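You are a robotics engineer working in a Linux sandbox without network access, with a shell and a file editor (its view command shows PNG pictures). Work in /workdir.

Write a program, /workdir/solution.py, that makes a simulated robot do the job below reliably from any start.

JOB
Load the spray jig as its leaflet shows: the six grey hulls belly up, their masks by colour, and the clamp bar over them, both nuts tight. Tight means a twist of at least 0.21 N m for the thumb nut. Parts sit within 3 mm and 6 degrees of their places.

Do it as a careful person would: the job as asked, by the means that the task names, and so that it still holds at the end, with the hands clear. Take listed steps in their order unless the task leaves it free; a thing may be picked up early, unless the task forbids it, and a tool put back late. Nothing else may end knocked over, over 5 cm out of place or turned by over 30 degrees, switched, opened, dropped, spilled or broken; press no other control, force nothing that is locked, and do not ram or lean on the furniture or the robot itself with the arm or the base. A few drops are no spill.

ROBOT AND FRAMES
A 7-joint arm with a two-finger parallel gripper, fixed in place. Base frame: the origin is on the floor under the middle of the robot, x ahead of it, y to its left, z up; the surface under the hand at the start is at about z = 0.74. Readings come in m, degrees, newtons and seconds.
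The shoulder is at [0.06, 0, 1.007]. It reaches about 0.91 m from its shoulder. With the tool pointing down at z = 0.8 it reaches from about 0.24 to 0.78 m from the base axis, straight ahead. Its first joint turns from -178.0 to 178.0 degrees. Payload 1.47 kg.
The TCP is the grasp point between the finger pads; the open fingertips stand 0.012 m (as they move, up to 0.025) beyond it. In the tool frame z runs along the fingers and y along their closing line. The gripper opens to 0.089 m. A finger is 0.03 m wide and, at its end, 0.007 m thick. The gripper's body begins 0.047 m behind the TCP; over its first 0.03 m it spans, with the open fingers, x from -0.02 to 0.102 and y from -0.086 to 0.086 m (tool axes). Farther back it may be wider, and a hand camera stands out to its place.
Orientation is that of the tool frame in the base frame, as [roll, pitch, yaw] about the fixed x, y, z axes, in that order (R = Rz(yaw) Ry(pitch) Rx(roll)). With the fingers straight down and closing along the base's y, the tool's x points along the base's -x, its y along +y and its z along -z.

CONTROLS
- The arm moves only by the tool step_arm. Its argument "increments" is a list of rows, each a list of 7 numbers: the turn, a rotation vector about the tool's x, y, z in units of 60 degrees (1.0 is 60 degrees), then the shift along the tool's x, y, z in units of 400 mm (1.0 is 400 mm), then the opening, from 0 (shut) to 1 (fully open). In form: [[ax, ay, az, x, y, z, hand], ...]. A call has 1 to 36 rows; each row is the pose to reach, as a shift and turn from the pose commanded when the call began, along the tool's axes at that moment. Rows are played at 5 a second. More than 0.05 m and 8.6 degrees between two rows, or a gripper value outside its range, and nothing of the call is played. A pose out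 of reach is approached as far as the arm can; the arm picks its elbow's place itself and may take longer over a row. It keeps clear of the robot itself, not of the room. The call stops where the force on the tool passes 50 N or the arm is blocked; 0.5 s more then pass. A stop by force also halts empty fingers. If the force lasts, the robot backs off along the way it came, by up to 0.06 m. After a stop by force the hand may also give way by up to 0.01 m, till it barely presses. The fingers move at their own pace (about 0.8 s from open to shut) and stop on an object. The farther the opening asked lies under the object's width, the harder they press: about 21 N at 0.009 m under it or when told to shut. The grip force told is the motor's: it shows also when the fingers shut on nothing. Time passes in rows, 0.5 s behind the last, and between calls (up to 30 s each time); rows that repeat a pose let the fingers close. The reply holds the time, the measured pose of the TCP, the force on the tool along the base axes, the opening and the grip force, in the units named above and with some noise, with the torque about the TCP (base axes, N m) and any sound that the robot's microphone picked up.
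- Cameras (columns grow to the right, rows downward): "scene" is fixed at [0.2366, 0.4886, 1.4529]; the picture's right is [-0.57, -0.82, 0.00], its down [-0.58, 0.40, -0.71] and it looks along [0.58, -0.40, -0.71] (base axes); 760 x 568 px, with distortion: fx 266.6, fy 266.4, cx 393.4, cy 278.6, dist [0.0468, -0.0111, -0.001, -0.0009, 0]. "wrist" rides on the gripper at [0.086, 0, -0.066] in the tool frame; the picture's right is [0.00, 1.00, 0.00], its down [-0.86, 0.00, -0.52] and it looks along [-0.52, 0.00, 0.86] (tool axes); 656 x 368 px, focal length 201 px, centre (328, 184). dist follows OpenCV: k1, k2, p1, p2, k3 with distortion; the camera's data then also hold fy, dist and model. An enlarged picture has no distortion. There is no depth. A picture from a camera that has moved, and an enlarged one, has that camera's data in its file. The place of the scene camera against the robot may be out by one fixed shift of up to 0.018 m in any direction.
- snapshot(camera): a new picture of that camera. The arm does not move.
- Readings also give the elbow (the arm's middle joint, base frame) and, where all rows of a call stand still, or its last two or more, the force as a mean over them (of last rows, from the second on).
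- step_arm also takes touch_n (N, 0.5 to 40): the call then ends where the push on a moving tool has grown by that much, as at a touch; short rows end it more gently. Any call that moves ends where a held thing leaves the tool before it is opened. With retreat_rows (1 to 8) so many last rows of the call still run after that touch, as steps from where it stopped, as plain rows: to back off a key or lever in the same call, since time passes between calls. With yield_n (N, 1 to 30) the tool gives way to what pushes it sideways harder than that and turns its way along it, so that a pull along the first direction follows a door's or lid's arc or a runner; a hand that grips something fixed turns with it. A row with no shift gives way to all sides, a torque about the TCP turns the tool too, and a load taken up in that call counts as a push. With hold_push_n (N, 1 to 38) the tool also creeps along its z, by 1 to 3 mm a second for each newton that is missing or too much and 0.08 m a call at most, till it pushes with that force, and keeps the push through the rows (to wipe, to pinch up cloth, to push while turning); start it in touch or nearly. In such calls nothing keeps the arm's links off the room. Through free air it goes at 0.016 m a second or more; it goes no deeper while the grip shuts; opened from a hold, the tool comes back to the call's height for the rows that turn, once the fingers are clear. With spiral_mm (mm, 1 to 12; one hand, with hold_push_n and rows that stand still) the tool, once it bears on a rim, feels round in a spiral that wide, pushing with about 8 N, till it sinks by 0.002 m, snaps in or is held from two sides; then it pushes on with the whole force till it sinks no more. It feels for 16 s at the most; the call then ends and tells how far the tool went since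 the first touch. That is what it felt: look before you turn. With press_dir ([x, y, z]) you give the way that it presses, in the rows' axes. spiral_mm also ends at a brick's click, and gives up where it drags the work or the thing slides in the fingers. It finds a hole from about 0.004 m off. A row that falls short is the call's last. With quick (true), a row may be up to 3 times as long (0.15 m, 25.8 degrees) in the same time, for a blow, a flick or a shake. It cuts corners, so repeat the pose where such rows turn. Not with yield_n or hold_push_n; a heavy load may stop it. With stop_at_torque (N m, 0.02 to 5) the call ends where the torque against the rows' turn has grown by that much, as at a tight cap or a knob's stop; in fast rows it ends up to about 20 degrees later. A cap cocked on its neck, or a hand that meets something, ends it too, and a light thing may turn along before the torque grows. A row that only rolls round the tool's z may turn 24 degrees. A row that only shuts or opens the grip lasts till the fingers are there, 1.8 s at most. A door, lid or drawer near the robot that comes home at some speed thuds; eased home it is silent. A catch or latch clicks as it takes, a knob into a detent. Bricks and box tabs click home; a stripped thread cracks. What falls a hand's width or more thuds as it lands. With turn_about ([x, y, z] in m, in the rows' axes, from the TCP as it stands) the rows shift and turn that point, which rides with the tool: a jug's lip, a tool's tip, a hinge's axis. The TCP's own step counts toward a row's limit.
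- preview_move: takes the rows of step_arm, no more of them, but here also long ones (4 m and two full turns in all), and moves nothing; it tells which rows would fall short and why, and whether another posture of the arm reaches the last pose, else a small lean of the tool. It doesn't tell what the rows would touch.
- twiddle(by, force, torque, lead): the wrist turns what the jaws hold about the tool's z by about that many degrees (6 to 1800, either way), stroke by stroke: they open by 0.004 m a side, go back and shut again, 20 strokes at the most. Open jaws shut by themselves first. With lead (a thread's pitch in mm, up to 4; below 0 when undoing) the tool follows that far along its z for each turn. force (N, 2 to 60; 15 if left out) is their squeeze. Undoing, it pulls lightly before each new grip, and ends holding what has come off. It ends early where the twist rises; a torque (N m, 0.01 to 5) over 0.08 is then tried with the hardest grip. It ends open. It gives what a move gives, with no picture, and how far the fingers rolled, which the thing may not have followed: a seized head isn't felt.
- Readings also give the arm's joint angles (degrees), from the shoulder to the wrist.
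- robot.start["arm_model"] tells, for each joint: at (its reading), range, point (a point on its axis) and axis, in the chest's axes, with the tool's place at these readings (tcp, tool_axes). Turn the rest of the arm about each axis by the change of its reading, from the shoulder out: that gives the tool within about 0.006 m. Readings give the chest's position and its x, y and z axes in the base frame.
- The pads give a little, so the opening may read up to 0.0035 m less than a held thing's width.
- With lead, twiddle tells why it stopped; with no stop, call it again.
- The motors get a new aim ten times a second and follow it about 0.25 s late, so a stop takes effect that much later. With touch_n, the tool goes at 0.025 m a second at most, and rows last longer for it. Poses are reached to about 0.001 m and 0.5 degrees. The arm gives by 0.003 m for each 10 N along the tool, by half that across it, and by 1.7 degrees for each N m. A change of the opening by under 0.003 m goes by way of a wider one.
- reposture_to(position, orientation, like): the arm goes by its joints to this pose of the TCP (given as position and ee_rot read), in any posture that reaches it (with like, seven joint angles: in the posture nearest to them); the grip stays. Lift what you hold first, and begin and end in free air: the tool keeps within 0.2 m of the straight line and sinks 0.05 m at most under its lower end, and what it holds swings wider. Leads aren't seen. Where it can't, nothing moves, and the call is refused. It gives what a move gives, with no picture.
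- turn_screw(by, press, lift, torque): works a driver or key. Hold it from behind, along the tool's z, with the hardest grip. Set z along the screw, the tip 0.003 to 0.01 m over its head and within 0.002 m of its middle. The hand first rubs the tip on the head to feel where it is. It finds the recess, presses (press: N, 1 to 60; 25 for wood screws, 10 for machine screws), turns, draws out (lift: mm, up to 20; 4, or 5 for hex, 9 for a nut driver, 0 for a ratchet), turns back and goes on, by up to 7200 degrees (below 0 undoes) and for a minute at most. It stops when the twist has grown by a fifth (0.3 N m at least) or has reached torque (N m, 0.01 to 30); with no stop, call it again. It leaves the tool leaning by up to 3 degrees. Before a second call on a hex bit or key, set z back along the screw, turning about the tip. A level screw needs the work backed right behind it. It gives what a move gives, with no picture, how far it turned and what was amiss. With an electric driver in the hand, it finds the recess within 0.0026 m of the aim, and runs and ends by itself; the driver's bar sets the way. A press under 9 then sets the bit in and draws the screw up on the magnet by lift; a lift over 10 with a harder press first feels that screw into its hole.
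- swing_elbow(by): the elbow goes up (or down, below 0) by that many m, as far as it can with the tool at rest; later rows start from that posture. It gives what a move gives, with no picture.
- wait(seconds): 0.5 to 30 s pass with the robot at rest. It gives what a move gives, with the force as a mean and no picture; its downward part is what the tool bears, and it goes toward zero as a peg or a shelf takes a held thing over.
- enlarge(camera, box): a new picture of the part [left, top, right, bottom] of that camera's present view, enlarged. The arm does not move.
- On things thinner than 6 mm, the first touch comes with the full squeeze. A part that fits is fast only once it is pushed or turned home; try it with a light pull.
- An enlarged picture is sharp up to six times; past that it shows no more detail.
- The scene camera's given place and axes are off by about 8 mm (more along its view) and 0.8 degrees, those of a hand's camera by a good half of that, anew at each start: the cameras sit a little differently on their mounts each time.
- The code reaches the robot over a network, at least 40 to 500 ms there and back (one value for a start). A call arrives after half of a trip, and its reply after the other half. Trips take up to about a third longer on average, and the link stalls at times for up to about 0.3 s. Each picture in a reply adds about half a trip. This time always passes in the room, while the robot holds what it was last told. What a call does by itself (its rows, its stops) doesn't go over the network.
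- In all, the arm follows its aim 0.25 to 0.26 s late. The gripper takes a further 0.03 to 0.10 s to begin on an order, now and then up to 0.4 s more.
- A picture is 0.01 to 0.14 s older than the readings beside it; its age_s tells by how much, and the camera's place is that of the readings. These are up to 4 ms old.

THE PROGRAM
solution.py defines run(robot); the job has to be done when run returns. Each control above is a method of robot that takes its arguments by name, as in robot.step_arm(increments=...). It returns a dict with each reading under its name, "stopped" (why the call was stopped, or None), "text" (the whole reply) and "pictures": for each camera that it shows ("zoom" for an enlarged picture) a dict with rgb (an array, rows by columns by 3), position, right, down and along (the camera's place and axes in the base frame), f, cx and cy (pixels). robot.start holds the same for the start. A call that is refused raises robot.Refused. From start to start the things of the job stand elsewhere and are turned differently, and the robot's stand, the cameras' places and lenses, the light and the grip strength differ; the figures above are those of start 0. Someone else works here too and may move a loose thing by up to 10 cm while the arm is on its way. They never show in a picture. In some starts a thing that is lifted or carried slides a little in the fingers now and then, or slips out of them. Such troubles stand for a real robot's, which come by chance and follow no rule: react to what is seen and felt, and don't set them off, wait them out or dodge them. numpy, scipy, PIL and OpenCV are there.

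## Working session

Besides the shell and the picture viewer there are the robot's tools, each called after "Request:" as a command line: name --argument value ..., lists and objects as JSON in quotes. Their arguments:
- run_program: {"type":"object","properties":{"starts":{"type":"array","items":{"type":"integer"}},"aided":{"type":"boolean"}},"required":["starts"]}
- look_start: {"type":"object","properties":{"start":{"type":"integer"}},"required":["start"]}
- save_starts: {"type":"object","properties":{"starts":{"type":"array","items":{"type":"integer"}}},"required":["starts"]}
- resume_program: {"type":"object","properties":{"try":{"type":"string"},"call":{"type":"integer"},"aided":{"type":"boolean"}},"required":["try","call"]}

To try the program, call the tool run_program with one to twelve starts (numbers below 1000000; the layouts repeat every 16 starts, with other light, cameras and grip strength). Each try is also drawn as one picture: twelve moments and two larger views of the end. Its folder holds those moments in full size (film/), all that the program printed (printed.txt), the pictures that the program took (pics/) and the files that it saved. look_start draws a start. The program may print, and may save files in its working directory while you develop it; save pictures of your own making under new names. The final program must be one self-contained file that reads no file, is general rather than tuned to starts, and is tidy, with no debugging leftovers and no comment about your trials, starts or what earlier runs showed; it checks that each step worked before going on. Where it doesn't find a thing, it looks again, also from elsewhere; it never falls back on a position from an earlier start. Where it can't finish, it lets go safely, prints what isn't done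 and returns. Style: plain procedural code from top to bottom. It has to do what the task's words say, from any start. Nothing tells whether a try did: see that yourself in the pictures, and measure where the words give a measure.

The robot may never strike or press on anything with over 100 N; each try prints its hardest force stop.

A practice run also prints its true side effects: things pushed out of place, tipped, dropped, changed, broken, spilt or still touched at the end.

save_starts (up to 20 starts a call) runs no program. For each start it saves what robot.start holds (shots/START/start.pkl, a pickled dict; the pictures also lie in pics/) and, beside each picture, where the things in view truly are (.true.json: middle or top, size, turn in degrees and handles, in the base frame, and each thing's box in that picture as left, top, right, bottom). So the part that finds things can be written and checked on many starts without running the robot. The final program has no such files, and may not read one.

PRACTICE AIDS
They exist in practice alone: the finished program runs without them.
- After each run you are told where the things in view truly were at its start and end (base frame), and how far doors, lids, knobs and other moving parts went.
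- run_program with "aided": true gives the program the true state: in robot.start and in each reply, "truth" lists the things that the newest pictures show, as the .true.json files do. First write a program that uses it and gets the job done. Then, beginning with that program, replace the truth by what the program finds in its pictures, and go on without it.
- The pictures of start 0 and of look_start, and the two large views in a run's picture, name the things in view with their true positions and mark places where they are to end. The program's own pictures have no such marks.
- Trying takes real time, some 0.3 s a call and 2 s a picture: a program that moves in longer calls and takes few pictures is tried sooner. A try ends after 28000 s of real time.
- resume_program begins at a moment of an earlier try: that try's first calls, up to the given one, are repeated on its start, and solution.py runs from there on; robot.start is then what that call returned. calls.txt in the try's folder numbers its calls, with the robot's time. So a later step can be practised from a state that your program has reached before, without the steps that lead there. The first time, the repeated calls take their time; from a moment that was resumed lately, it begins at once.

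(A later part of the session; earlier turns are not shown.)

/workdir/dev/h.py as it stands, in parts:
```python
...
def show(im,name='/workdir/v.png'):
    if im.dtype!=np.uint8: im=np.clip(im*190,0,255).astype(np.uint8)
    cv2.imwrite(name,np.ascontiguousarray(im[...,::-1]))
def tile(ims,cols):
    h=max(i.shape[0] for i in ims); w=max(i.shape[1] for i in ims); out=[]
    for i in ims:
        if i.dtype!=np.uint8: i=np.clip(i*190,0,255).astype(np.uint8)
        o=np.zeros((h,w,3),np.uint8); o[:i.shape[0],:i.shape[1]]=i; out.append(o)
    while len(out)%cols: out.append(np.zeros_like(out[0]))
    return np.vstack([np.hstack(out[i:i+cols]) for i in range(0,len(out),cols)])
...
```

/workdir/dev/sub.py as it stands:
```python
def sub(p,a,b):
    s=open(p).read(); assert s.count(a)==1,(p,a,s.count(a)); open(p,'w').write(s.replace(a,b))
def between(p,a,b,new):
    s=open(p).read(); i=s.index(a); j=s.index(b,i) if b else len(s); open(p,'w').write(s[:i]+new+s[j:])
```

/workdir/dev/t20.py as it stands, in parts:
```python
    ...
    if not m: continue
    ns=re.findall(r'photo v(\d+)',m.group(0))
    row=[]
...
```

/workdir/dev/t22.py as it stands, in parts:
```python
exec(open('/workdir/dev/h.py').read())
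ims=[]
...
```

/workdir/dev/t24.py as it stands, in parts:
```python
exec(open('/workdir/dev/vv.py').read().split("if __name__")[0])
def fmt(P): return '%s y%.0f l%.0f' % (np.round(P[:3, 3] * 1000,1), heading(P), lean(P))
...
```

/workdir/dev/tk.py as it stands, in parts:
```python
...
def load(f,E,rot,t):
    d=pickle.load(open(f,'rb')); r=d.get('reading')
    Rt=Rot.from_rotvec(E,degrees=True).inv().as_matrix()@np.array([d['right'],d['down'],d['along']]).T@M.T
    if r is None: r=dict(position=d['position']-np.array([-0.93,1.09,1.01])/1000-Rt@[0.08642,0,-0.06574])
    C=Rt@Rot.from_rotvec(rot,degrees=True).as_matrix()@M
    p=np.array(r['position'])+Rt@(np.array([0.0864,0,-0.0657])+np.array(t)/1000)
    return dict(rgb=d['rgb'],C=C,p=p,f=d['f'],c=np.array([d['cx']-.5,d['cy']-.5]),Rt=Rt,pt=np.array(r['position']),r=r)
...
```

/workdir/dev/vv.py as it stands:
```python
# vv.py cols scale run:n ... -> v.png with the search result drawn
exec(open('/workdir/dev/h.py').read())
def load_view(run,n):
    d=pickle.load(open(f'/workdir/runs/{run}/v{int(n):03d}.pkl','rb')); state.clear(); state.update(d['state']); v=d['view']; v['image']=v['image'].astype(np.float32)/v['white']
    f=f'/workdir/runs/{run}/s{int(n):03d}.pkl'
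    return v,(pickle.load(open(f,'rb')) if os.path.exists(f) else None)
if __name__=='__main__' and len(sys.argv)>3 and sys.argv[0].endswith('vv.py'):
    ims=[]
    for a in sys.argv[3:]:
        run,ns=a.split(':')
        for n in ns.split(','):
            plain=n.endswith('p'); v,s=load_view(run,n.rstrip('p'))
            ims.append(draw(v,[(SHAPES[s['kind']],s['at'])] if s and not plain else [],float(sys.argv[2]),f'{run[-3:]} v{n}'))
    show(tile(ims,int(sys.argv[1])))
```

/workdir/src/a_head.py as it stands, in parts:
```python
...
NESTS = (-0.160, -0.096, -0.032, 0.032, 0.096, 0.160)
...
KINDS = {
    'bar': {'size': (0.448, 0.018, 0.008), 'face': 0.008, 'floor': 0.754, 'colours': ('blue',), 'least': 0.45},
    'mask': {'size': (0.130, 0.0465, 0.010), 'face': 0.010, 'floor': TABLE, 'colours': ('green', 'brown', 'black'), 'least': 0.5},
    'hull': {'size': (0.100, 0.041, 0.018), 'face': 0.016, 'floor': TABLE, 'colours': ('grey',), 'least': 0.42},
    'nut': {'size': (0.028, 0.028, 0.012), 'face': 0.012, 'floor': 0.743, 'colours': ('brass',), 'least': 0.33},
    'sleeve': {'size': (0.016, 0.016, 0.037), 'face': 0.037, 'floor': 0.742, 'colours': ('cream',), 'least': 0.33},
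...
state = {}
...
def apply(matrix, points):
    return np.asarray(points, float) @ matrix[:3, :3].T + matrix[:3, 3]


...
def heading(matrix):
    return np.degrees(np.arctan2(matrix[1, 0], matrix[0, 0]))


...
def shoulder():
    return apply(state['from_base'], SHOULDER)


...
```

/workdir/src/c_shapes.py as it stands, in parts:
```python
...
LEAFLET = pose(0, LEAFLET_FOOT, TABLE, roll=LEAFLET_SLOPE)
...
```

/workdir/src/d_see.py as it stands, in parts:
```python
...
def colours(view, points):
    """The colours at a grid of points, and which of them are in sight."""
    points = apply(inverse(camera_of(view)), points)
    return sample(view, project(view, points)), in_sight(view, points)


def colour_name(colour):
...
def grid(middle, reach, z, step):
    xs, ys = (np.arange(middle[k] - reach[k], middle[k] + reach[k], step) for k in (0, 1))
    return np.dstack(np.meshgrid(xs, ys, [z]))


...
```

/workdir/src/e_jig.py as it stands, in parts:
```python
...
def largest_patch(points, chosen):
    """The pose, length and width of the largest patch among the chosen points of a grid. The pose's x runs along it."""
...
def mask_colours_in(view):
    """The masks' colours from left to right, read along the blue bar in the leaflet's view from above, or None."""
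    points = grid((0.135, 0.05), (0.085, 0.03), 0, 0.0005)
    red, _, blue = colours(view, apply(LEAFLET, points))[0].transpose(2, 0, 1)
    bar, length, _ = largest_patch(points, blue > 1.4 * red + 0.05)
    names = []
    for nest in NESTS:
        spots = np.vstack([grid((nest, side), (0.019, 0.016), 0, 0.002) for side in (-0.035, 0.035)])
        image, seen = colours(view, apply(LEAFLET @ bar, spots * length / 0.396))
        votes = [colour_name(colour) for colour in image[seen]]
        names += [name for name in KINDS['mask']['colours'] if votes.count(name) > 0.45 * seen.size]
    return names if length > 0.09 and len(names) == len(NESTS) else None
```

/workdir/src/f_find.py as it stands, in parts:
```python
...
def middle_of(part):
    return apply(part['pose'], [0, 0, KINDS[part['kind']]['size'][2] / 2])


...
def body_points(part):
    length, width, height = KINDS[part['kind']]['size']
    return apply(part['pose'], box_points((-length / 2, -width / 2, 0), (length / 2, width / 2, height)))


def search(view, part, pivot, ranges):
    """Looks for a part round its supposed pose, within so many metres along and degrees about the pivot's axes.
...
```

Request:
run_program --starts '[143,213,223,257,271,277,258,244,270,232]'

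```text
start 143: the program ran to its end; ended at 74 s after 34 calls; force stops 0; side effects: none; picture: runs/033_start143/film.png
truly, at the start (base frame, m): spray jig middle [0.473, -0.09, 0.775], turned -90.0 degrees; primed hull middle [0.31, 0.301, 0.749], turned -72.0 degrees; primed hull middle [0.392, 0.227, 0.749], turned -93.0 degrees; primed hull middle [0.461, 0.245, 0.749], turned -88.0 degrees; primed hull middle [0.528, 0.289, 0.749], turned -90.0 degrees; primed hull middle [0.607, 0.197, 0.749], turned -99.0 degrees; primed hull middle [0.68, 0.235, 0.749], turned -88.0 degrees; spray mask middle [0.461, -0.432, 0.754], turned -91.0 degrees; spray mask middle [0.325, -0.43, 0.754], turned -89.0 degrees; spray mask middle [0.395, -0.43, 0.754], turned -88.0 degrees; spray mask middle [0.605, -0.43, 0.754], turned -91.0 degrees; spray mask middle [0.684, -0.421, 0.754], turned -76.0 degrees; spray mask middle [0.531, -0.416, 0.754], turned -86.0 degrees; clamp bar middle [0.36, -0.113, 0.758], turned -93.0 degrees; spacer sleeve middle [0.309, 0.181, 0.758], turned 52.0 degrees; thick washer middle [0.307, -0.085, 0.755], turned 87.0 degrees
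truly, at the end (base frame, m): spray jig middle [0.473, -0.09, 0.775], turned -90.0 degrees; primed hull middle [0.31, 0.301, 0.749], turned -72.0 degrees; primed hull middle [0.392, 0.227, 0.749], turned -93.0 degrees; primed hull middle [0.461, 0.245, 0.749], turned -88.0 degrees; primed hull middle [0.528, 0.289, 0.749], turned -90.0 degrees; primed hull middle [0.607, 0.197, 0.749], turned -99.0 degrees; primed hull middle [0.68, 0.235, 0.749], turned -88.0 degrees; spray mask middle [0.461, -0.432, 0.754], turned -91.0 degrees; spray mask middle [0.325, -0.43, 0.754], turned -89.0 degrees; spray mask middle [0.395, -0.43, 0.754], turned -88.0 degrees; clamp bar middle [0.36, -0.113, 0.758], turned -93.0 degrees; spacer sleeve middle [0.309, 0.181, 0.758], turned 52.0 degrees; thick washer middle [0.307, -0.085, 0.755], turned 87.0 degrees; spacer sleeve middle [0.269, -0.429, 0.758], turned -36.0 degrees; thick washer middle [0.305, -0.135, 0.755], turned 87.0 degrees; thumb nut middle [0.312, -0.029, 0.752], turned 87.0 degrees
The jig is loaded and both nuts are tight.

start 213: the program ran to its end; ended at 69 s after 34 calls; force stops 0; side effects: none; picture: runs/033_start213/film.png
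truly, at the start (base frame, m): spray jig middle [0.363, 0.377, 0.775], turned -45.0 degrees; primed hull middle [0.002, 0.505, 0.749], turned -42.0 degrees; primed hull middle [0.026, 0.568, 0.749], turned -45.0 degrees; primed hull middle [0.098, 0.581, 0.749], turned -44.0 degrees; primed hull middle [0.179, 0.635, 0.749], turned -21.0 degrees; primed hull middle [0.22, 0.71, 0.749], turned -48.0 degrees; primed hull middle [0.282, 0.75, 0.749], turned -44.0 degrees; spray mask middle [0.598, 0.131, 0.754], turned -47.0 degrees; spray mask middle [0.452, 0.048, 0.754], turned -43.0 degrees; spray mask middle [0.582, 0.011, 0.754], turned -46.0 degrees; spray mask middle [0.687, 0.237, 0.754], turned -41.0 degrees; spray mask middle [0.75, 0.295, 0.754], turned -39.0 degrees; spray mask middle [0.647, 0.18, 0.754], turned -45.0 degrees; clamp bar middle [0.265, 0.309, 0.758], turned -46.0 degrees; spacer sleeve middle [0.059, 0.666, 0.758], turned -43.0 degrees; thick washer middle [0.209, 0.289, 0.755], turned 134.0 degrees
truly, at the end (base frame, m): spray jig middle [0.363, 0.377, 0.775], turned -45.0 degrees; primed hull middle [0.002, 0.505, 0.749], turned -42.0 degrees; primed hull middle [0.026, 0.568, 0.749], turned -45.0 degrees; primed hull middle [0.098, 0.581, 0.749], turned -44.0 degrees; primed hull middle [0.179, 0.635, 0.749], turned -21.0 degrees; primed hull middle [0.22, 0.71, 0.749], turned -48.0 degrees; primed hull middle [0.282, 0.75, 0.749], turned -44.0 degrees; spray mask middle [0.598, 0.131, 0.754], turned -47.0 degrees; spray mask middle [0.452, 0.048, 0.754], turned -43.0 degrees; spray mask middle [0.582, 0.011, 0.754], turned -46.0 degrees; spray mask middle [0.687, 0.237, 0.754], turned -41.0 degrees; spray mask middle [0.75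, 0.295, 0.754], turned -39.0 degrees; spray mask middle [0.647, 0.18, 0.754], turned -45.0 degrees; clamp bar middle [0.265, 0.309, 0.758], turned -46.0 degrees; spacer sleeve middle [0.059, 0.666, 0.758], turned -43.0 degrees; thick washer middle [0.209, 0.289, 0.755], turned 134.0 degrees
The jig is loaded and both nuts are tight.

start 223: the program ran to its end; ended at 62 s after 31 calls; force stops 0; side effects: none; picture: runs/033_start223/film.png
truly, at the start (base frame, m): spray jig middle [0.473, -0.09, 0.775], turned -90.0 degrees; primed hull middle [0.31, 0.301, 0.749], turned -72.0 degrees; primed hull middle [0.392, 0.227, 0.749], turned -93.0 degrees; primed hull middle [0.461, 0.245, 0.749], turned -88.0 degrees; primed hull middle [0.528, 0.289, 0.749], turned -90.0 degrees; primed hull middle [0.607, 0.197, 0.749], turned -99.0 degrees; primed hull middle [0.68, 0.235, 0.749], turned -88.0 degrees; spray mask middle [0.461, -0.432, 0.754], turned -91.0 degrees; spray mask middle [0.325, -0.43, 0.754], turned -89.0 degrees; spray mask middle [0.395, -0.43, 0.754], turned -88.0 degrees; spray mask middle [0.605, -0.43, 0.754], turned -91.0 degrees; spray mask middle [0.684, -0.421, 0.754], turned -76.0 degrees; spray mask middle [0.531, -0.416, 0.754], turned -86.0 degrees; clamp bar middle [0.36, -0.113, 0.758], turned -93.0 degrees; spacer sleeve middle [0.309, 0.181, 0.758], turned 52.0 degrees; thick washer middle [0.307, -0.085, 0.755], turned 87.0 degrees
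truly, at the end (base frame, m): spray jig middle [0.473, -0.09, 0.775], turned -90.0 degrees; primed hull middle [0.31, 0.301, 0.749], turned -72.0 degrees; primed hull middle [0.392, 0.227, 0.749], turned -93.0 degrees; primed hull middle [0.461, 0.245, 0.749], turned -88.0 degrees; primed hull middle [0.528, 0.289, 0.749], turned -90.0 degrees; primed hull middle [0.607, 0.197, 0.749], turned -99.0 degrees; primed hull middle [0.68, 0.235, 0.749], turned -88.0 degrees; spray mask middle [0.461, -0.432, 0.754], turned -91.0 degrees; spray mask middle [0.325, -0.43, 0.754], turned -89.0 degrees; spray mask middle [0.395, -0.43, 0.754], turned -88.0 degrees; spray mask middle [0.605, -0.43, 0.754], turned -91.0 degrees; spray mask middle [0.531, -0.416, 0.754], turned -86.0 degrees; clamp bar middle [0.36, -0.113, 0.758], turned -93.0 degrees; spacer sleeve middle [0.309, 0.181, 0.758], turned 52.0 degrees; thick washer middle [0.307, -0.085, 0.755], turned 87.0 degrees; spacer sleeve middle [0.269, -0.429, 0.758], turned -36.0 degrees
The jig is loaded and both nuts are tight.

start 257: the program ran to its end; ended at 78 s after 34 calls; force stops 0; side effects: none; picture: runs/033_start257/film.png
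truly, at the start (base frame, m): spray jig middle [0.473, 0.01, 0.775], turned -90.0 degrees; primed hull middle [0.31, 0.326, 0.749], turned -99.0 degrees; primed hull middle [0.386, 0.341, 0.749], turned -105.0 degrees; primed hull middle [0.465, 0.328, 0.749], turned -91.0 degrees; primed hull middle [0.535, 0.329, 0.749], turned -79.0 degrees; primed hull middle [0.607, 0.361, 0.749], turned -84.0 degrees; primed hull middle [0.685, 0.346, 0.749], turned 92.0 degrees; spray mask middle [0.46, -0.325, 0.754], turned 91.0 degrees; spray mask middle [0.299, -0.279, 0.754], turned -91.0 degrees; spray mask middle [0.369, -0.327, 0.754], turned -85.0 degrees; spray mask middle [0.603, -0.304, 0.754], turned -94.0 degrees; spray mask middle [0.674, -0.337, 0.754], turned -90.0 degrees; spray mask middle [0.524, -0.334, 0.754], turned -89.0 degrees; clamp bar middle [0.367, 0.009, 0.758], turned -89.0 degrees; spacer sleeve middle [0.266, -0.025, 0.758], turned -41.0 degrees; thick washer middle [0.313, 0.033, 0.755], turned 91.0 degrees
truly, at the end (base frame, m): spray jig middle [0.473, 0.01, 0.775], turned -90.0 degrees; primed hull middle [0.31, 0.326, 0.749], turned -99.0 degrees; primed hull middle [0.386, 0.341, 0.749], turned -105.0 degrees; primed hull middle [0.465, 0.328, 0.749], turned -91.0 degrees; primed hull middle [0.535, 0.329, 0.749], turned -79.0 degrees; primed hull middle [0.607, 0.361, 0.749], turned -84.0 degrees; primed hull middle [0.685, 0.346, 0.749], turned 92.0 degrees; spray mask middle [0.46, -0.325, 0.754], turned 91.0 degrees; spray mask middle [0.299, -0.279, 0.754], turned -91.0 degrees; spray mask middle [0.369, -0.327, 0.754], turned -85.0 degrees; spray mask middle [0.603, -0.304, 0.754], turned -94.0 degrees; spray mask middle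 [0.674, -0.337, 0.754], turned -90.0 degrees; spray mask middle [0.524, -0.334, 0.754], turned -89.0 degrees; clamp bar middle [0.367, 0.009, 0.758], turned -89.0 degrees; spacer sleeve middle [0.266, -0.025, 0.758], turned -41.0 degrees; thick washer middle [0.313, 0.033, 0.755], turned 91.0 degrees
The jig is loaded and both nuts are tight.

start 271: the program ran to its end; ended at 63 s after 31 calls; force stops 0; side effects: none; picture: runs/033_start271/film.png
truly, at the start (base frame, m): spray jig middle [0.473, -0.09, 0.775], turned -90.0 degrees; primed hull middle [0.31, 0.301, 0.749], turned -72.0 degrees; primed hull middle [0.392, 0.227, 0.749], turned -93.0 degrees; primed hull middle [0.461, 0.245, 0.749], turned -88.0 degrees; primed hull middle [0.528, 0.289, 0.749], turned -90.0 degrees; primed hull middle [0.607, 0.197, 0.749], turned -99.0 degrees; primed hull middle [0.68, 0.235, 0.749], turned -88.0 degrees; spray mask middle [0.461, -0.432, 0.754], turned -91.0 degrees; spray mask middle [0.325, -0.43, 0.754], turned -89.0 degrees; spray mask middle [0.395, -0.43, 0.754], turned -88.0 degrees; spray mask middle [0.605, -0.43, 0.754], turned -91.0 degrees; spray mask middle [0.684, -0.421, 0.754], turned -76.0 degrees; spray mask middle [0.531, -0.416, 0.754], turned -86.0 degrees; clamp bar middle [0.36, -0.113, 0.758], turned -93.0 degrees; spacer sleeve middle [0.309, 0.181, 0.758], turned 52.0 degrees; thick washer middle [0.307, -0.085, 0.755], turned 87.0 degrees
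truly, at the end (base frame, m): spray jig middle [0.473, -0.09, 0.775], turned -90.0 degrees; primed hull middle [0.31, 0.301, 0.749], turned -72.0 degrees; primed hull middle [0.392, 0.227, 0.749], turned -93.0 degrees; primed hull middle [0.461, 0.245, 0.749], turned -88.0 degrees; primed hull middle [0.528, 0.289, 0.749], turned -90.0 degrees; primed hull middle [0.607, 0.197, 0.749], turned -99.0 degrees; primed hull middle [0.68, 0.235, 0.749], turned -88.0 degrees; spray mask middle [0.461, -0.432, 0.754], turned -91.0 degrees; spray mask middle [0.325, -0.43, 0.754], turned -89.0 degrees; spray mask middle [0.395, -0.43, 0.754], turned -88.0 degrees; spray mask middle [0.605, -0.43, 0.754], turned -91.0 degrees; spray mask middle [0.684, -0.421, 0.754], turned -76.0 degrees; spray mask middle [0.531, -0.416, 0.754], turned -86.0 degrees; clamp bar middle [0.36, -0.113, 0.758], turned -93.0 degrees; spacer sleeve middle [0.309, 0.181, 0.758], turned 52.0 degrees; thick washer middle [0.307, -0.085, 0.755], turned 87.0 degrees
The jig is loaded and both nuts are tight.

start 277: the program ran to its end; ended at 71 s after 37 calls; force stops 0; side effects: none; picture: runs/033_start277/film.png
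truly, at the start (base frame, m): spray jig middle [0.363, 0.377, 0.775], turned -45.0 degrees; primed hull middle [0.002, 0.505, 0.749], turned -42.0 degrees; primed hull middle [0.026, 0.568, 0.749], turned -45.0 degrees; primed hull middle [0.098, 0.581, 0.749], turned -44.0 degrees; primed hull middle [0.179, 0.635, 0.749], turned -21.0 degrees; primed hull middle [0.22, 0.71, 0.749], turned -48.0 degrees; primed hull middle [0.282, 0.75, 0.749], turned -44.0 degrees; spray mask middle [0.598, 0.131, 0.754], turned -47.0 degrees; spray mask middle [0.452, 0.048, 0.754], turned -43.0 degrees; spray mask middle [0.582, 0.011, 0.754], turned -46.0 degrees; spray mask middle [0.687, 0.237, 0.754], turned -41.0 degrees; spray mask middle [0.75, 0.295, 0.754], turned -39.0 degrees; spray mask middle [0.647, 0.18, 0.754], turned -45.0 degrees; clamp bar middle [0.265, 0.309, 0.758], turned -46.0 degrees; spacer sleeve middle [0.059, 0.666, 0.758], turned -43.0 degrees; thick washer middle [0.209, 0.289, 0.755], turned 134.0 degrees
truly, at the end (base frame, m): spray jig middle [0.363, 0.377, 0.775], turned -45.0 degrees; primed hull middle [0.002, 0.505, 0.749], turned -42.0 degrees; primed hull middle [0.026, 0.568, 0.749], turned -45.0 degrees; primed hull middle [0.098, 0.581, 0.749], turned -44.0 degrees; primed hull middle [0.179, 0.635, 0.749], turned -21.0 degrees; primed hull middle [0.22, 0.71, 0.749], turned -48.0 degrees; primed hull middle [0.282, 0.75, 0.749], turned -44.0 degrees; spray mask middle [0.598, 0.131, 0.754], turned -47.0 degrees; spray mask middle [0.452, 0.048, 0.754], turned -43.0 degrees; spray mask middle [0.582, 0.011, 0.754], turned -46.0 degrees; spray mask middle [0.687, 0.237, 0.754], turned -41.0 degrees; spray mask middle [0.75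, 0.295, 0.754], turned -39.0 degrees; spray mask middle [0.647, 0.18, 0.754], turned -45.0 degrees; clamp bar middle [0.265, 0.309, 0.758], turned -46.0 degrees; spacer sleeve middle [0.059, 0.666, 0.758], turned -43.0 degrees; thick washer middle [0.209, 0.289, 0.755], turned 134.0 degrees
The jig is loaded and both nuts are tight.

start 258: the program ran to its end; ended at 66 s after 34 calls; force stops 0; side effects: none; picture: runs/033_start258/film.png
truly, at the start (base frame, m): spray jig middle [0.398, 0.342, 0.775], turned -45.0 degrees; primed hull middle [0.04, 0.471, 0.749], turned 158.0 degrees; primed hull middle [0.09, 0.535, 0.749], turned -40.0 degrees; primed hull middle [0.174, 0.547, 0.749], turned -36.0 degrees; primed hull middle [0.248, 0.616, 0.749], turned -31.0 degrees; primed hull middle [0.304, 0.678, 0.749], turned 137.0 degrees; primed hull middle [0.314, 0.762, 0.749], turned 135.0 degrees; spray mask middle [0.628, 0.101, 0.754], turned -50.0 degrees; spray mask middle [0.532, -0.007, 0.754], turned -51.0 degrees; spray mask middle [0.583, 0.046, 0.754], turned -43.0 degrees; spray mask middle [0.714, 0.215, 0.754], turned -43.0 degrees; spray mask middle [0.756, 0.273, 0.754], turned 130.0 degrees; spray mask middle [0.682, 0.145, 0.754], turned -45.0 degrees; clamp bar middle [0.32, 0.264, 0.758], turned -45.0 degrees; spacer sleeve middle [0.083, 0.366, 0.758], turned -66.0 degrees; thick washer middle [0.264, 0.243, 0.755], turned 135.0 degrees
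truly, at the end (base frame, m): spray jig middle [0.398, 0.342, 0.775], turned -45.0 degrees; primed hull middle [0.04, 0.471, 0.749], turned 158.0 degrees; primed hull middle [0.09, 0.535, 0.749], turned -40.0 degrees; primed hull middle [0.174, 0.547, 0.749], turned -36.0 degrees; primed hull middle [0.248, 0.616, 0.749], turned -31.0 degrees; primed hull middle [0.304, 0.678, 0.749], turned 137.0 degrees; primed hull middle [0.314, 0.762, 0.749], turned 135.0 degrees; spray mask middle [0.628, 0.101, 0.754], turned -50.0 degrees; spray mask middle [0.532, -0.007, 0.754], turned -51.0 degrees; spray mask middle [0.583, 0.046, 0.754], turned -43.0 degrees; spray mask middle [0.714, 0.215, 0.754], turned -43.0 degrees; spray mask middle [0.682, 0.145, 0.754], turned -45.0 degrees; clamp bar middle [0.32, 0.264, 0.758], turned -45.0 degrees; spacer sleeve middle [0.083, 0.366, 0.758], turned -66.0 degrees; thick washer middle [0.264, 0.243, 0.755], turned 135.0 degrees; spacer sleeve middle [0.445, 0.051, 0.758], turned 43.0 degrees
The jig is loaded and both nuts are tight.

start 244: the program ran to its end; ended at 67 s after 34 calls; force stops 0; side effects: none; picture: runs/033_start244/film.png
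truly, at the start (base frame, m): spray jig middle [0.433, 0.377, 0.775], turned -45.0 degrees; primed hull middle [0.07, 0.529, 0.749], turned -62.0 degrees; primed hull middle [0.139, 0.573, 0.749], turned -46.0 degrees; primed hull middle [0.191, 0.608, 0.749], turned -44.0 degrees; primed hull middle [0.232, 0.658, 0.749], turned -40.0 degrees; primed hull middle [0.259, 0.737, 0.749], turned -46.0 degrees; primed hull middle [0.317, 0.787, 0.749], turned -64.0 degrees; spray mask middle [0.668, 0.131, 0.754], turned -47.0 degrees; spray mask middle [0.531, 0.047, 0.754], turned -49.0 degrees; spray mask middle [0.612, 0.085, 0.754], turned -42.0 degrees; spray mask middle [0.791, 0.221, 0.754], turned -35.0 degrees; spray mask middle [0.826, 0.292, 0.754], turned -45.0 degrees; spray mask middle [0.722, 0.17, 0.754], turned -47.0 degrees; clamp bar middle [0.356, 0.299, 0.758], turned -45.0 degrees; spacer sleeve middle [0.284, 0.592, 0.758], turned 35.0 degrees; thick washer middle [0.3, 0.279, 0.755], turned 135.0 degrees
truly, at the end (base frame, m): spray jig middle [0.433, 0.377, 0.775], turned -45.0 degrees; primed hull middle [0.07, 0.529, 0.749], turned -62.0 degrees; primed hull middle [0.139, 0.573, 0.749], turned -46.0 degrees; primed hull middle [0.191, 0.608, 0.749], turned -44.0 degrees; primed hull middle [0.232, 0.658, 0.749], turned -40.0 degrees; primed hull middle [0.259, 0.737, 0.749], turned -46.0 degrees; primed hull middle [0.317, 0.787, 0.749], turned -64.0 degrees; spray mask middle [0.668, 0.131, 0.754], turned -47.0 degrees; spray mask middle [0.531, 0.047, 0.754], turned -49.0 degrees; spray mask middle [0.612, 0.085, 0.754], turned -42.0 degrees; spray mask middle [0.791, 0.221, 0.754], turned -35.0 degrees; spray mask middle [0.826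, 0.292, 0.754], turned -45.0 degrees; spray mask middle [0.722, 0.17, 0.754], turned -47.0 degrees; clamp bar middle [0.356, 0.299, 0.758], turned -45.0 degrees; spacer sleeve middle [0.284, 0.592, 0.758], turned 35.0 degrees; thick washer middle [0.3, 0.279, 0.755], turned 135.0 degrees
The jig is loaded and both nuts are tight.

start 270: the program ran to its end; ended at 74 s after 31 calls; force stops 0; side effects: none; picture: runs/033_start270/film.png
truly, at the start (base frame, m): spray jig middle [0.469, 0.271, 0.775], turned -45.0 degrees; primed hull middle [0.131, 0.409, 0.749], turned -49.0 degrees; primed hull middle [0.19, 0.445, 0.749], turned -44.0 degrees; primed hull middle [0.24, 0.496, 0.749], turned -40.0 degrees; primed hull middle [0.29, 0.54, 0.749], turned -37.0 degrees; primed hull middle [0.338, 0.585, 0.749], turned -45.0 degrees; primed hull middle [0.378, 0.66, 0.749], turned -31.0 degrees; spray mask middle [0.703, 0.023, 0.754], turned -48.0 degrees; spray mask middle [0.608, -0.106, 0.754], turned -39.0 degrees; spray mask middle [0.635, -0.017, 0.754], turned -52.0 degrees; spray mask middle [0.803, 0.124, 0.754], turned -46.0 degrees; spray mask middle [0.853, 0.176, 0.754], turned 136.0 degrees; spray mask middle [0.74, 0.086, 0.754], turned -44.0 degrees; clamp bar middle [0.391, 0.193, 0.758], turned -45.0 degrees; spacer sleeve middle [0.108, 0.341, 0.758], turned -52.0 degrees; thick washer middle [0.335, 0.173, 0.755], turned 135.0 degrees
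truly, at the end (base frame, m): spray jig middle [0.469, 0.271, 0.775], turned -45.0 degrees; primed hull middle [0.131, 0.409, 0.749], turned -49.0 degrees; primed hull middle [0.19, 0.445, 0.749], turned -44.0 degrees; primed hull middle [0.24, 0.496, 0.749], turned -40.0 degrees; primed hull middle [0.29, 0.54, 0.749], turned -37.0 degrees; primed hull middle [0.338, 0.585, 0.749], turned -45.0 degrees; primed hull middle [0.378, 0.66, 0.749], turned -31.0 degrees; spray mask middle [0.703, 0.023, 0.754], turned -48.0 degrees; spray mask middle [0.608, -0.106, 0.754], turned -39.0 degrees; spray mask middle [0.635, -0.017, 0.754], turned -52.0 degrees; clamp bar middle [0.391, 0.193, 0.758], turned -45.0 degrees; spacer sleeve middle [0.108, 0.341, 0.758], turned -52.0 degrees; thick washer middle [0.335, 0.173, 0.755], turned 135.0 degrees; spacer sleeve middle [0.397, 0.056, 0.758], turned -120.0 degrees; thick washer middle [0.371, 0.137, 0.755], turned 135.0 degrees; thumb nut middle [0.241, 0.252, 0.752], turned 157.0 degrees
The jig is loaded and both nuts are tight.

start 232: the program ran to its end; ended at 63 s after 31 calls; force stops 0; side effects: none; picture: runs/033_start232/film.png
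truly, at the start (base frame, m): spray jig middle [0.423, -0.14, 0.775], turned -90.0 degrees; primed hull middle [0.266, 0.229, 0.749], turned -101.0 degrees; primed hull middle [0.343, 0.16, 0.749], turned -76.0 degrees; primed hull middle [0.418, 0.196, 0.749], turned -89.0 degrees; primed hull middle [0.489, 0.198, 0.749], turned -83.0 degrees; primed hull middle [0.555, 0.212, 0.749], turned -92.0 degrees; primed hull middle [0.622, 0.179, 0.749], turned -94.0 degrees; spray mask middle [0.415, -0.48, 0.754], turned -92.0 degrees; spray mask middle [0.263, -0.499, 0.754], turned -83.0 degrees; spray mask middle [0.342, -0.483, 0.754], turned -82.0 degrees; spray mask middle [0.56, -0.438, 0.754], turned -93.0 degrees; spray mask middle [0.639, -0.502, 0.754], turned -88.0 degrees; spray mask middle [0.489, -0.471, 0.754], turned -93.0 degrees; clamp bar middle [0.313, -0.14, 0.758], turned -90.0 degrees; spacer sleeve middle [0.265, 0.107, 0.758], turned -96.0 degrees; thick washer middle [0.259, -0.115, 0.755], turned 90.0 degrees
truly, at the end (base frame, m): spray jig middle [0.423, -0.14, 0.775], turned -90.0 degrees; primed hull middle [0.266, 0.229, 0.749], turned -101.0 degrees; primed hull middle [0.343, 0.16, 0.749], turned -76.0 degrees; primed hull middle [0.418, 0.196, 0.749], turned -89.0 degrees; primed hull middle [0.489, 0.198, 0.749], turned -83.0 degrees; primed hull middle [0.555, 0.212, 0.749], turned -92.0 degrees; primed hull middle [0.622, 0.179, 0.749], turned -94.0 degrees; spray mask middle [0.415, -0.48, 0.754], turned -92.0 degrees; spray mask middle [0.263, -0.499, 0.754], turned -83.0 degrees; spray mask middle [0.342, -0.483, 0.754], turned -82.0 degrees; spray mask middle [0.56, -0.438, 0.754], turned -93.0 degrees; spray mask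 middle [0.639, -0.502, 0.754], turned -88.0 degrees; spray mask middle [0.489, -0.471, 0.754], turned -93.0 degrees; clamp bar middle [0.313, -0.14, 0.758], turned -90.0 degrees; spacer sleeve middle [0.265, 0.107, 0.758], turned -96.0 degrees; thick washer middle [0.259, -0.115, 0.755], turned 90.0 degrees
The jig is loaded and both nuts are tight.
```

```bash
cd /workdir; cat > dev/t26.py <<'E'
import re,glob,sys
for r in sorted(glob.glob('runs/%s_*'%sys.argv[1])):
    log=open(r+'/log.txt').read(); m=re.search(r'< survey board (.*?)\n((?:      .*\n)+)',log)
    if not m: print(r,'NO SURVEY'); continue
    d={}
    for l in m.group(2).strip().split('\n'):
        w=l.split(); d.setdefault(w[0],[]).append((w[1][:2],float(w[2][1:])))
    lf=re.search(r'< read_leaflet (.*)',log).group(1); n=log[:m.start()]
    print(r[5:],'stances',n.count('> take_stance'),'measure',n.count('> measure_jig'),'leaflet',lf=="['green', 'brown', 'black', 'brown', 'green', 'black']",n[n.index('> read_leaflet'):n.index('< read_leaflet')].count('photo'),'board',not m.group(1).startswith('False'),' '.join('%s%d:%.2f'%(k[0],len(v),min(x[1] for x in v)) for k,v in d.items()), 'MISSING' if sum(map(len,d.values()))<19 else '')
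E
python dev/t26.py 033; python dev/t26.py 028; python dev/t26.py 027
```

```text
033_start143 stances 1 measure 1 leaflet True 2 board True b1:0.24 m6:0.17 h6:0.16 n2:0.31 s2:0.22 w2:0.30 
033_start213 stances 2 measure 1 leaflet True 1 board True b1:0.23 m6:0.15 h6:0.19 n2:0.26 s2:0.27 w2:0.20 
033_start223 stances 1 measure 1 leaflet True 1 board True b1:0.28 m6:0.22 h6:0.20 n2:0.39 s2:0.34 w2:0.33 
033_start232 stances 1 measure 1 leaflet True 1 board True b1:0.33 m6:0.20 h6:0.29 n2:0.19 s2:0.40 w2:0.36 
033_start244 stances 2 measure 1 leaflet True 1 board True b1:0.34 m6:0.25 h6:0.29 n2:0.28 s2:0.37 w2:0.35 
033_start257 stances 1 measure 1 leaflet True 2 board True b1:0.31 m6:0.24 h6:0.28 n2:0.40 s2:0.47 w2:0.34 
033_start258 stances 2 measure 1 leaflet True 1 board True b1:0.31 m6:0.22 h6:0.32 n2:0.24 s2:0.38 w2:0.34 
033_start270 stances 1 measure 1 leaflet True 1 board True b1:0.29 m6:0.19 h6:0.27 n2:0.33 s2:0.41 w2:0.29 
033_start271 stances 1 measure 1 leaflet True 1 board True b1:0.32 m6:0.23 h6:0.25 n2:0.41 s2:0.40 w2:0.36 
033_start277 stances 2 measure 1 leaflet True 2 board True b1:0.27 m6:0.22 h6:0.22 n2:0.27 s2:0.31 w2:0.31 
028_start136 stances 1 measure 1 leaflet True 1 board True b1:0.30 m6:0.22 h6:0.28 n2:0.22 s2:0.39 w2:0.39 
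028_start138 stances 2 measure 1 leaflet True 1 board True b1:0.33 m6:0.25 h6:0.33 n2:0.38 s2:0.48 w2:0.36 
028_start140 stances 2 measure 1 leaflet True 1 board True b1:0.27 m6:0.21 h6:0.18 n2:0.30 s2:0.41 w2:0.33 
028_start141 stances 1 measure 1 leaflet True 2 board True b1:0.35 m6:0.25 h6:0.28 n2:0.41 s2:0.41 w2:0.34 
028_start142 stances 2 measure 1 leaflet True 1 board True b1:0.32 m6:0.20 h6:0.28 n2:0.38 s2:0.52 w2:0.32 
runs/028_start143 NO SURVEY
028_start144 stances 1 measure 1 leaflet True 1 board True b1:0.35 m6:0.25 h6:0.31 n2:0.42 s2:0.34 w2:0.30 
027_start128 stances 1 measure 1 leaflet True 1 board True b1:0.22 m6:0.18 h6:0.15 n2:0.28 s2:0.23 w2:0.18 
027_start129 stances 1 measure 1 leaflet True 2 board True b1:0.29 m6:0.14 h6:0.21 n2:0.31 s2:0.39 w2:0.31 
027_start130 stances 2 measure 1 leaflet True 2 board True b1:0.32 m6:0.26 h6:0.28 n2:0.19 s2:0.36 w2:0.38 
027_start131 stances 2 measure 1 leaflet True 1 board True b1:0.34 m6:0.24 h6:0.23 n2:0.37 s2:0.38 w2:0.38 
027_start133 stances 2 measure 1 leaflet True 2 board True b1:0.27 m6:0.17 h6:0.20 n2:0.25 s2:0.30 w2:0.25 
027_start134 stances 1 measure 1 leaflet True 1 board True b1:0.32 m6:0.22 h6:0.27 n2:0.28 s2:0.38 w2:0.29 
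```

```bash
cd /workdir; cat > dev/t27.py <<'E'
exec(open('/workdir/dev/vv.py').read().split("if __name__")[0])
import re
ims=[]
for r in sorted(sum([glob.glob('runs/%s_*'%a) for a in sys.argv[1:]],[])):
    log=open(r+'/log.txt').read()
    if '< read_leaflet' not in log: continue
    ns=re.findall(r'photo v(\d+)',log[log.index('> read_leaflet'):log.index('< read_leaflet')])
    for n in ns:
        view,_=load_view(r[5:],n)
        points = grid((0.135, 0.05), (0.085, 0.03), 0, 0.0005)
        im,seen=colours(view, apply(LEAFLET, points)); red, _, blue = im.transpose(2, 0, 1)
        bar, length, _ = largest_patch(points, blue > 1.4 * red + 0.05); sh=[]
        for nest,true in zip(NESTS,['green', 'brown', 'black', 'brown', 'green', 'black']):
            spots = np.vstack([grid((nest, side), (0.019, 0.016), 0, 0.002) for side in (-0.035, 0.035)])
            image, seen = colours(view, apply(LEAFLET @ bar, spots * length / 0.396))
            votes = [colour_name(colour) for colour in image[seen]]; sh.append(votes.count(true)/seen.size)
        res=mask_colours_in(view)
        print(r[5:],n,'len %.3f'%length,np.round(sh,2),res is not None and res==['green', 'brown', 'black', 'brown', 'green', 'black'])
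        if len(ns)>1: ims.append(cv2.resize(im[::-1],None,fx=1.4,fy=1.4))
show(tile(ims[:16],4))
E
python dev/t27.py 027 028 033
```

```text
027_start128 008 len 0.112 [0.7  0.5  0.85 0.57 0.75 0.82] True
027_start129 008 len 0.106 [0.73 0.43 0.87 0.5  0.75 0.83] False
027_start129 009 len 0.106 [0.74 0.54 0.81 0.54 0.76 0.79] True
027_start130 009 len 0.102 [0.74 0.42 0.8  0.46 0.76 0.78] False
027_start130 010 len 0.103 [0.76 0.59 0.8  0.58 0.77 0.78] True
027_start131 009 len 0.105 [0.77 0.46 0.85 0.52 0.78 0.81] True
027_start133 009 len 0.103 [0.73 0.42 0.77 0.48 0.76 0.77] False
027_start133 010 len 0.104 [0.75 0.57 0.78 0.57 0.75 0.76] True
027_start134 008 len 0.106 [0.73 0.56 0.9  0.59 0.75 0.87] True
028_start136 008 len 0.107 [0.71 0.53 0.82 0.58 0.73 0.8 ] True
028_start138 009 len 0.107 [0.79 0.48 0.8  0.47 0.79 0.76] True
028_start140 009 len 0.107 [0.72 0.5  0.78 0.55 0.76 0.77] True
028_start141 008 len 0.104 [0.73 0.42 0.81 0.49 0.75 0.78] False
028_start141 009 len 0.105 [0.74 0.61 0.82 0.61 0.75 0.81] True
028_start142 009 len 0.106 [0.66 0.63 0.85 0.66 0.7  0.82] True
028_start144 008 len 0.107 [0.75 0.53 0.88 0.55 0.76 0.84] True
033_start143 008 len 0.106 [0.62 0.45 0.78 0.51 0.69 0.76] False
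033_start143 009 len 0.107 [0.7  0.62 0.78 0.61 0.72 0.76] True
033_start213 009 len 0.106 [0.77 0.52 0.86 0.57 0.78 0.81] True
033_start223 008 len 0.107 [0.8  0.67 0.83 0.67 0.81 0.81] True
033_start232 008 len 0.107 [0.72 0.53 0.84 0.59 0.74 0.81] True
033_start244 009 len 0.107 [0.67 0.55 0.84 0.57 0.7  0.81] True
033_start257 008 len 0.107 [0.72 0.4  0.84 0.48 0.75 0.82] False
033_start257 009 len 0.107 [0.75 0.57 0.83 0.58 0.75 0.82] True
033_start258 009 len 0.107 [0.71 0.45 0.88 0.51 0.76 0.83] True
033_start270 008 len 0.107 [0.78 0.52 0.85 0.57 0.78 0.82] True
033_start271 008 len 0.107 [0.79 0.52 0.85 0.56 0.77 0.81] True
033_start277 009 len 0.106 [0.73 0.41 0.88 0.47 0.74 0.85] False
033_start277 010 len 0.107 [0.74 0.59 0.87 0.57 0.76 0.84] True
```

View /workdir/v.png

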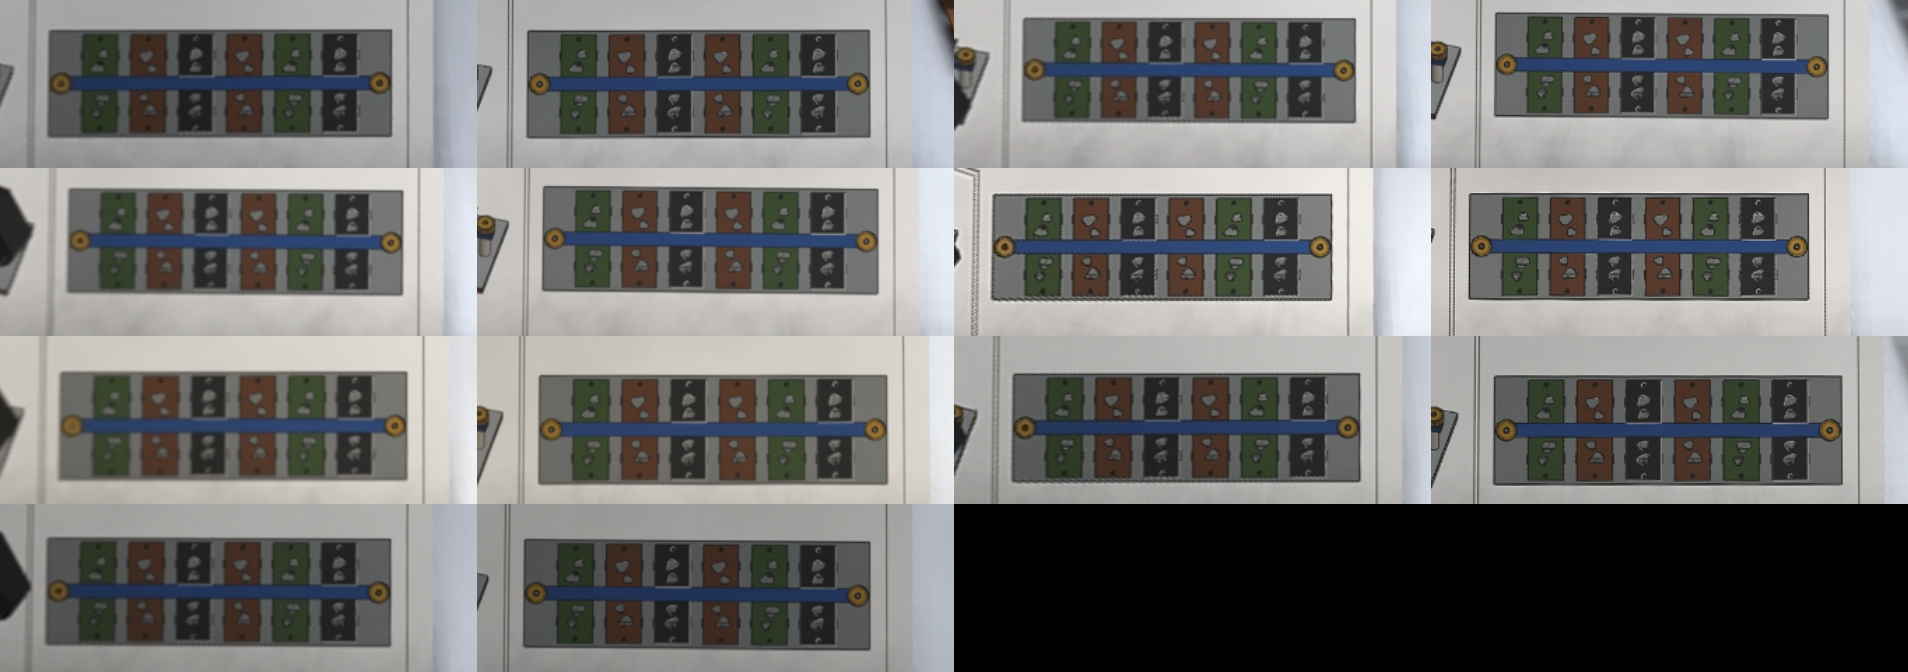

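```bash
cd /workdir; cat > /tmp/e.py <<'E'
exec(open('/workdir/dev/sub.py').read())
sub('src/e_jig.py',"""        names += [name for name in KINDS['mask']['colours'] if votes.count(name) > 0.45 * seen.size]
""","""        names += [name for name, share in (('green', 0.25), ('brown', 0.25), ('black', 0.55)) if votes.count(name) > share * seen.size][:1]
""")
sub('dev/t27.py',"sh.append(votes.count(true)/seen.size)","sh.append(votes.count(true)/seen.size); X.append(max(votes.count(c)/seen.size for c in ('green','brown') if c!=true))")
sub('dev/t27.py',"ims=[]\n","ims=[];X=[]\n")
open('dev/t27.py','a').write("print('worst wrong share',max(X))\n")
E
python /tmp/e.py; python dev/t27.py 018 027 028 033 | awk '{print $NF}' | sort | uniq -c
```

```text
      1 0.0
     33 True
```

```bash
cd /workdir; cat > dev/t28.py <<'E'
import json,glob,numpy as np,pickle
from scipy.spatial.transform import Rotation as R
for s in range(16):
    T=[]
    for k in [s]+[q for q in range(200,280) if q%16==s]:
        for f in glob.glob(f'shots/{k}/pics/*.true.json'):
            d=json.load(open(f)); T+=d if isinstance(d,list) else d.get('things',d.get('truth'))
    j=[t for t in T if t['name']=='spray jig'][0]; c=np.array(j['centre'][:2]); a=np.radians(j['yaw']); M=np.array([[np.cos(a),np.sin(a)],[-np.sin(a),np.cos(a)]])
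    sh=M@(np.array([.06,0])-c); P={n:np.array([M@(np.array(t['centre'][:2])-c) for t in T if t['name']==n and 'centre' in t]) for n in ('primed hull','spray mask')}
    print(s,np.round(sh,2),*[ '%s %.2f %s'%(n[-4:],np.linalg.norm(p-sh,axis=1).max(),np.round(p[np.argmax(np.linalg.norm(p-sh,axis=1))],2)) for n,p in P.items()])
E
python dev/t28.py
```

```text
0 [ 0.01 -0.36] hull 0.68 [-0.36  0.21] mask 0.66 [0.33 0.21]
1 [ 0.01 -0.41] hull 0.71 [-0.34  0.21] mask 0.70 [0.35 0.2 ]
2 [ 0.   -0.48] hull 0.80 [-0.36  0.24] mask 0.75 [0.3 0.2]
3 [-0.05 -0.48] hull 0.74 [-0.31  0.21] mask 0.79 [0.36 0.2 ]
4 [ 0.   -0.53] hull 0.83 [-0.37  0.21] mask 0.82 [0.34 0.22]
5 [ 0.05 -0.48] hull 0.78 [-0.32  0.21] mask 0.75 [0.33 0.22]
6 [-0.04 -0.41] hull 0.70 [-0.34  0.22] mask 0.72 [0.32 0.21]
7 [-0.05 -0.53] hull 0.80 [-0.34  0.22] mask 0.84 [0.34 0.21]
8 [-0.14 -0.36] hull 0.59 [-0.32  0.2 ] mask 0.77 [0.36 0.22]
9 [ 0.05 -0.48] hull 0.79 [-0.33  0.21] mask 0.78 [0.41 0.21]
10 [ 0.05 -0.48] hull 0.78 [-0.31  0.21] mask 0.74 [0.32 0.21]
11 [-0.09 -0.36] hull 0.62 [-0.31  0.22] mask 0.73 [0.38 0.2 ]
12 [ 0.05 -0.48] hull 0.79 [-0.33  0.21] mask 0.76 [0.35 0.22]
13 [-0.04 -0.36] hull 0.67 [-0.39  0.21] mask 0.67 [0.3  0.21]
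14 [-0.1  -0.48] hull 0.73 [-0.34  0.21] mask 0.81 [0.34 0.2 ]
15 [-0.09 -0.41] hull 0.66 [-0.32  0.21] mask 0.75 [0.33 0.21]
```

```bash
cd /workdir; cat > dev/t29.py <<'E'
exec(open('/workdir/dev/h.py').read())
ims=[]
for f in sorted(glob.glob('/workdir/dev/fail_%s_*.pkl'%sys.argv[1]),key=lambda f:int(f.split('_')[-1][:-4])):
    d=pickle.load(open(f,'rb')); state.clear(); state.update(d['state'])
    due=[p for p in state['parts'] if p['kind']==d['kind'] and p['seat'] is None]
    far=max(np.linalg.norm((middle_of(p)-shoulder())[:2]) for p in due) if due else 0
    if far>.855: continue
    print(f.split('_')[-1][:-4],d['kind'],np.round(shoulder()[:2],2),*['%s y%.0f d%.2f'%(np.round(p['pose'][:2,3]*1000).astype(int),heading(p['pose']),np.linalg.norm((middle_of(p)-shoulder())[:2])) for p in due])
    im=np.full((270,460,3),255,np.uint8); px=lambda q:np.int32((q[:,:2]*[1,-1]+[.46,.29])*500)
    cv2.polylines(im,[px(np.array([[-.45,-.233],[.45,-.233],[.45,.267],[-.45,.267]]))],True,(0,0,0)); cv2.polylines(im,[px(np.array([[-.215,.267],[-.215,.072],[.215,.072],[.215,.267]]))],False,(0,0,0))
    for p in state['parts']: cv2.polylines(im,[cv2.convexHull(px(body_points(p)))],True,(255,0,0) if any(p is q for q in due) else (0,0,255))
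    cv2.putText(im,f.split('_')[-1][:-4],(200,60),0,.6,(0,0,0)); ims.append(im)
if ims: show(tile(ims[:20],4))
E
python dev/t29.py 1
```

```text
9 hull [-0.07 -0.49] [-273  229] y-173 d0.75
11 mask [-0.04 -0.54] [358 202] y-14 d0.84
14 mask [-0.08 -0.51] [379 208] y4 d0.85
22 hull [-0.15 -0.37] [-276  229] y-164 d0.61
45 hull [ 0.07 -0.54] [-271  227] y6 d0.84
56 hull [-0.12 -0.44] [-349   43] y-179 d0.53 [-374   -9] y-176 d0.50
61 mask [-0.12 -0.51] [310 216] y178 d0.84
64 mask [-0.07 -0.53] [331 220] y176 d0.85
65 hull [ 0.08 -0.52] [-344  201] y-173 d0.84
75 hull [ 0.06 -0.5 ] [-317  -60] y175 d0.58 [-333   -7] y-4 d0.63
77 hull [ 0.04 -0.54] [-336  206] y13 d0.84
79 hull [-0.   -0.55] [-362  221] y-178 d0.85
84 mask [-0.15 -0.46] [385 201] y-5 d0.85
91 hull [-0.05 -0.46] [-405  220] y-12 d0.76
96 mask [-0.12 -0.49] [368 206] y173 d0.85
102 hull [-0.01 -0.43] [-339  -79] y166 d0.48 [-366  -23] y172 d0.54
104 hull [ 0.08 -0.52] [-329  226] y-14 d0.85
107 hull [-0.11 -0.39] [-338  225] y6 d0.65
109 hull [-0.12 -0.35] [-319 -135] y-3 d0.29 [-298  -85] y169 d0.32 [-335  224] y-166 d0.61
112 hull [ 0.06 -0.53] [-345  214] y-5 d0.85
119 hull [ 0.02 -0.55] [-392  204] y146 d0.85
137 mask [-0.07 -0.51] [362 215] y-1 d0.84
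146 hull [-0.12 -0.39] [-409  214] y-36 d0.67 [-333   58] y3 d0.50 [-383    7] y3 d0.48
```

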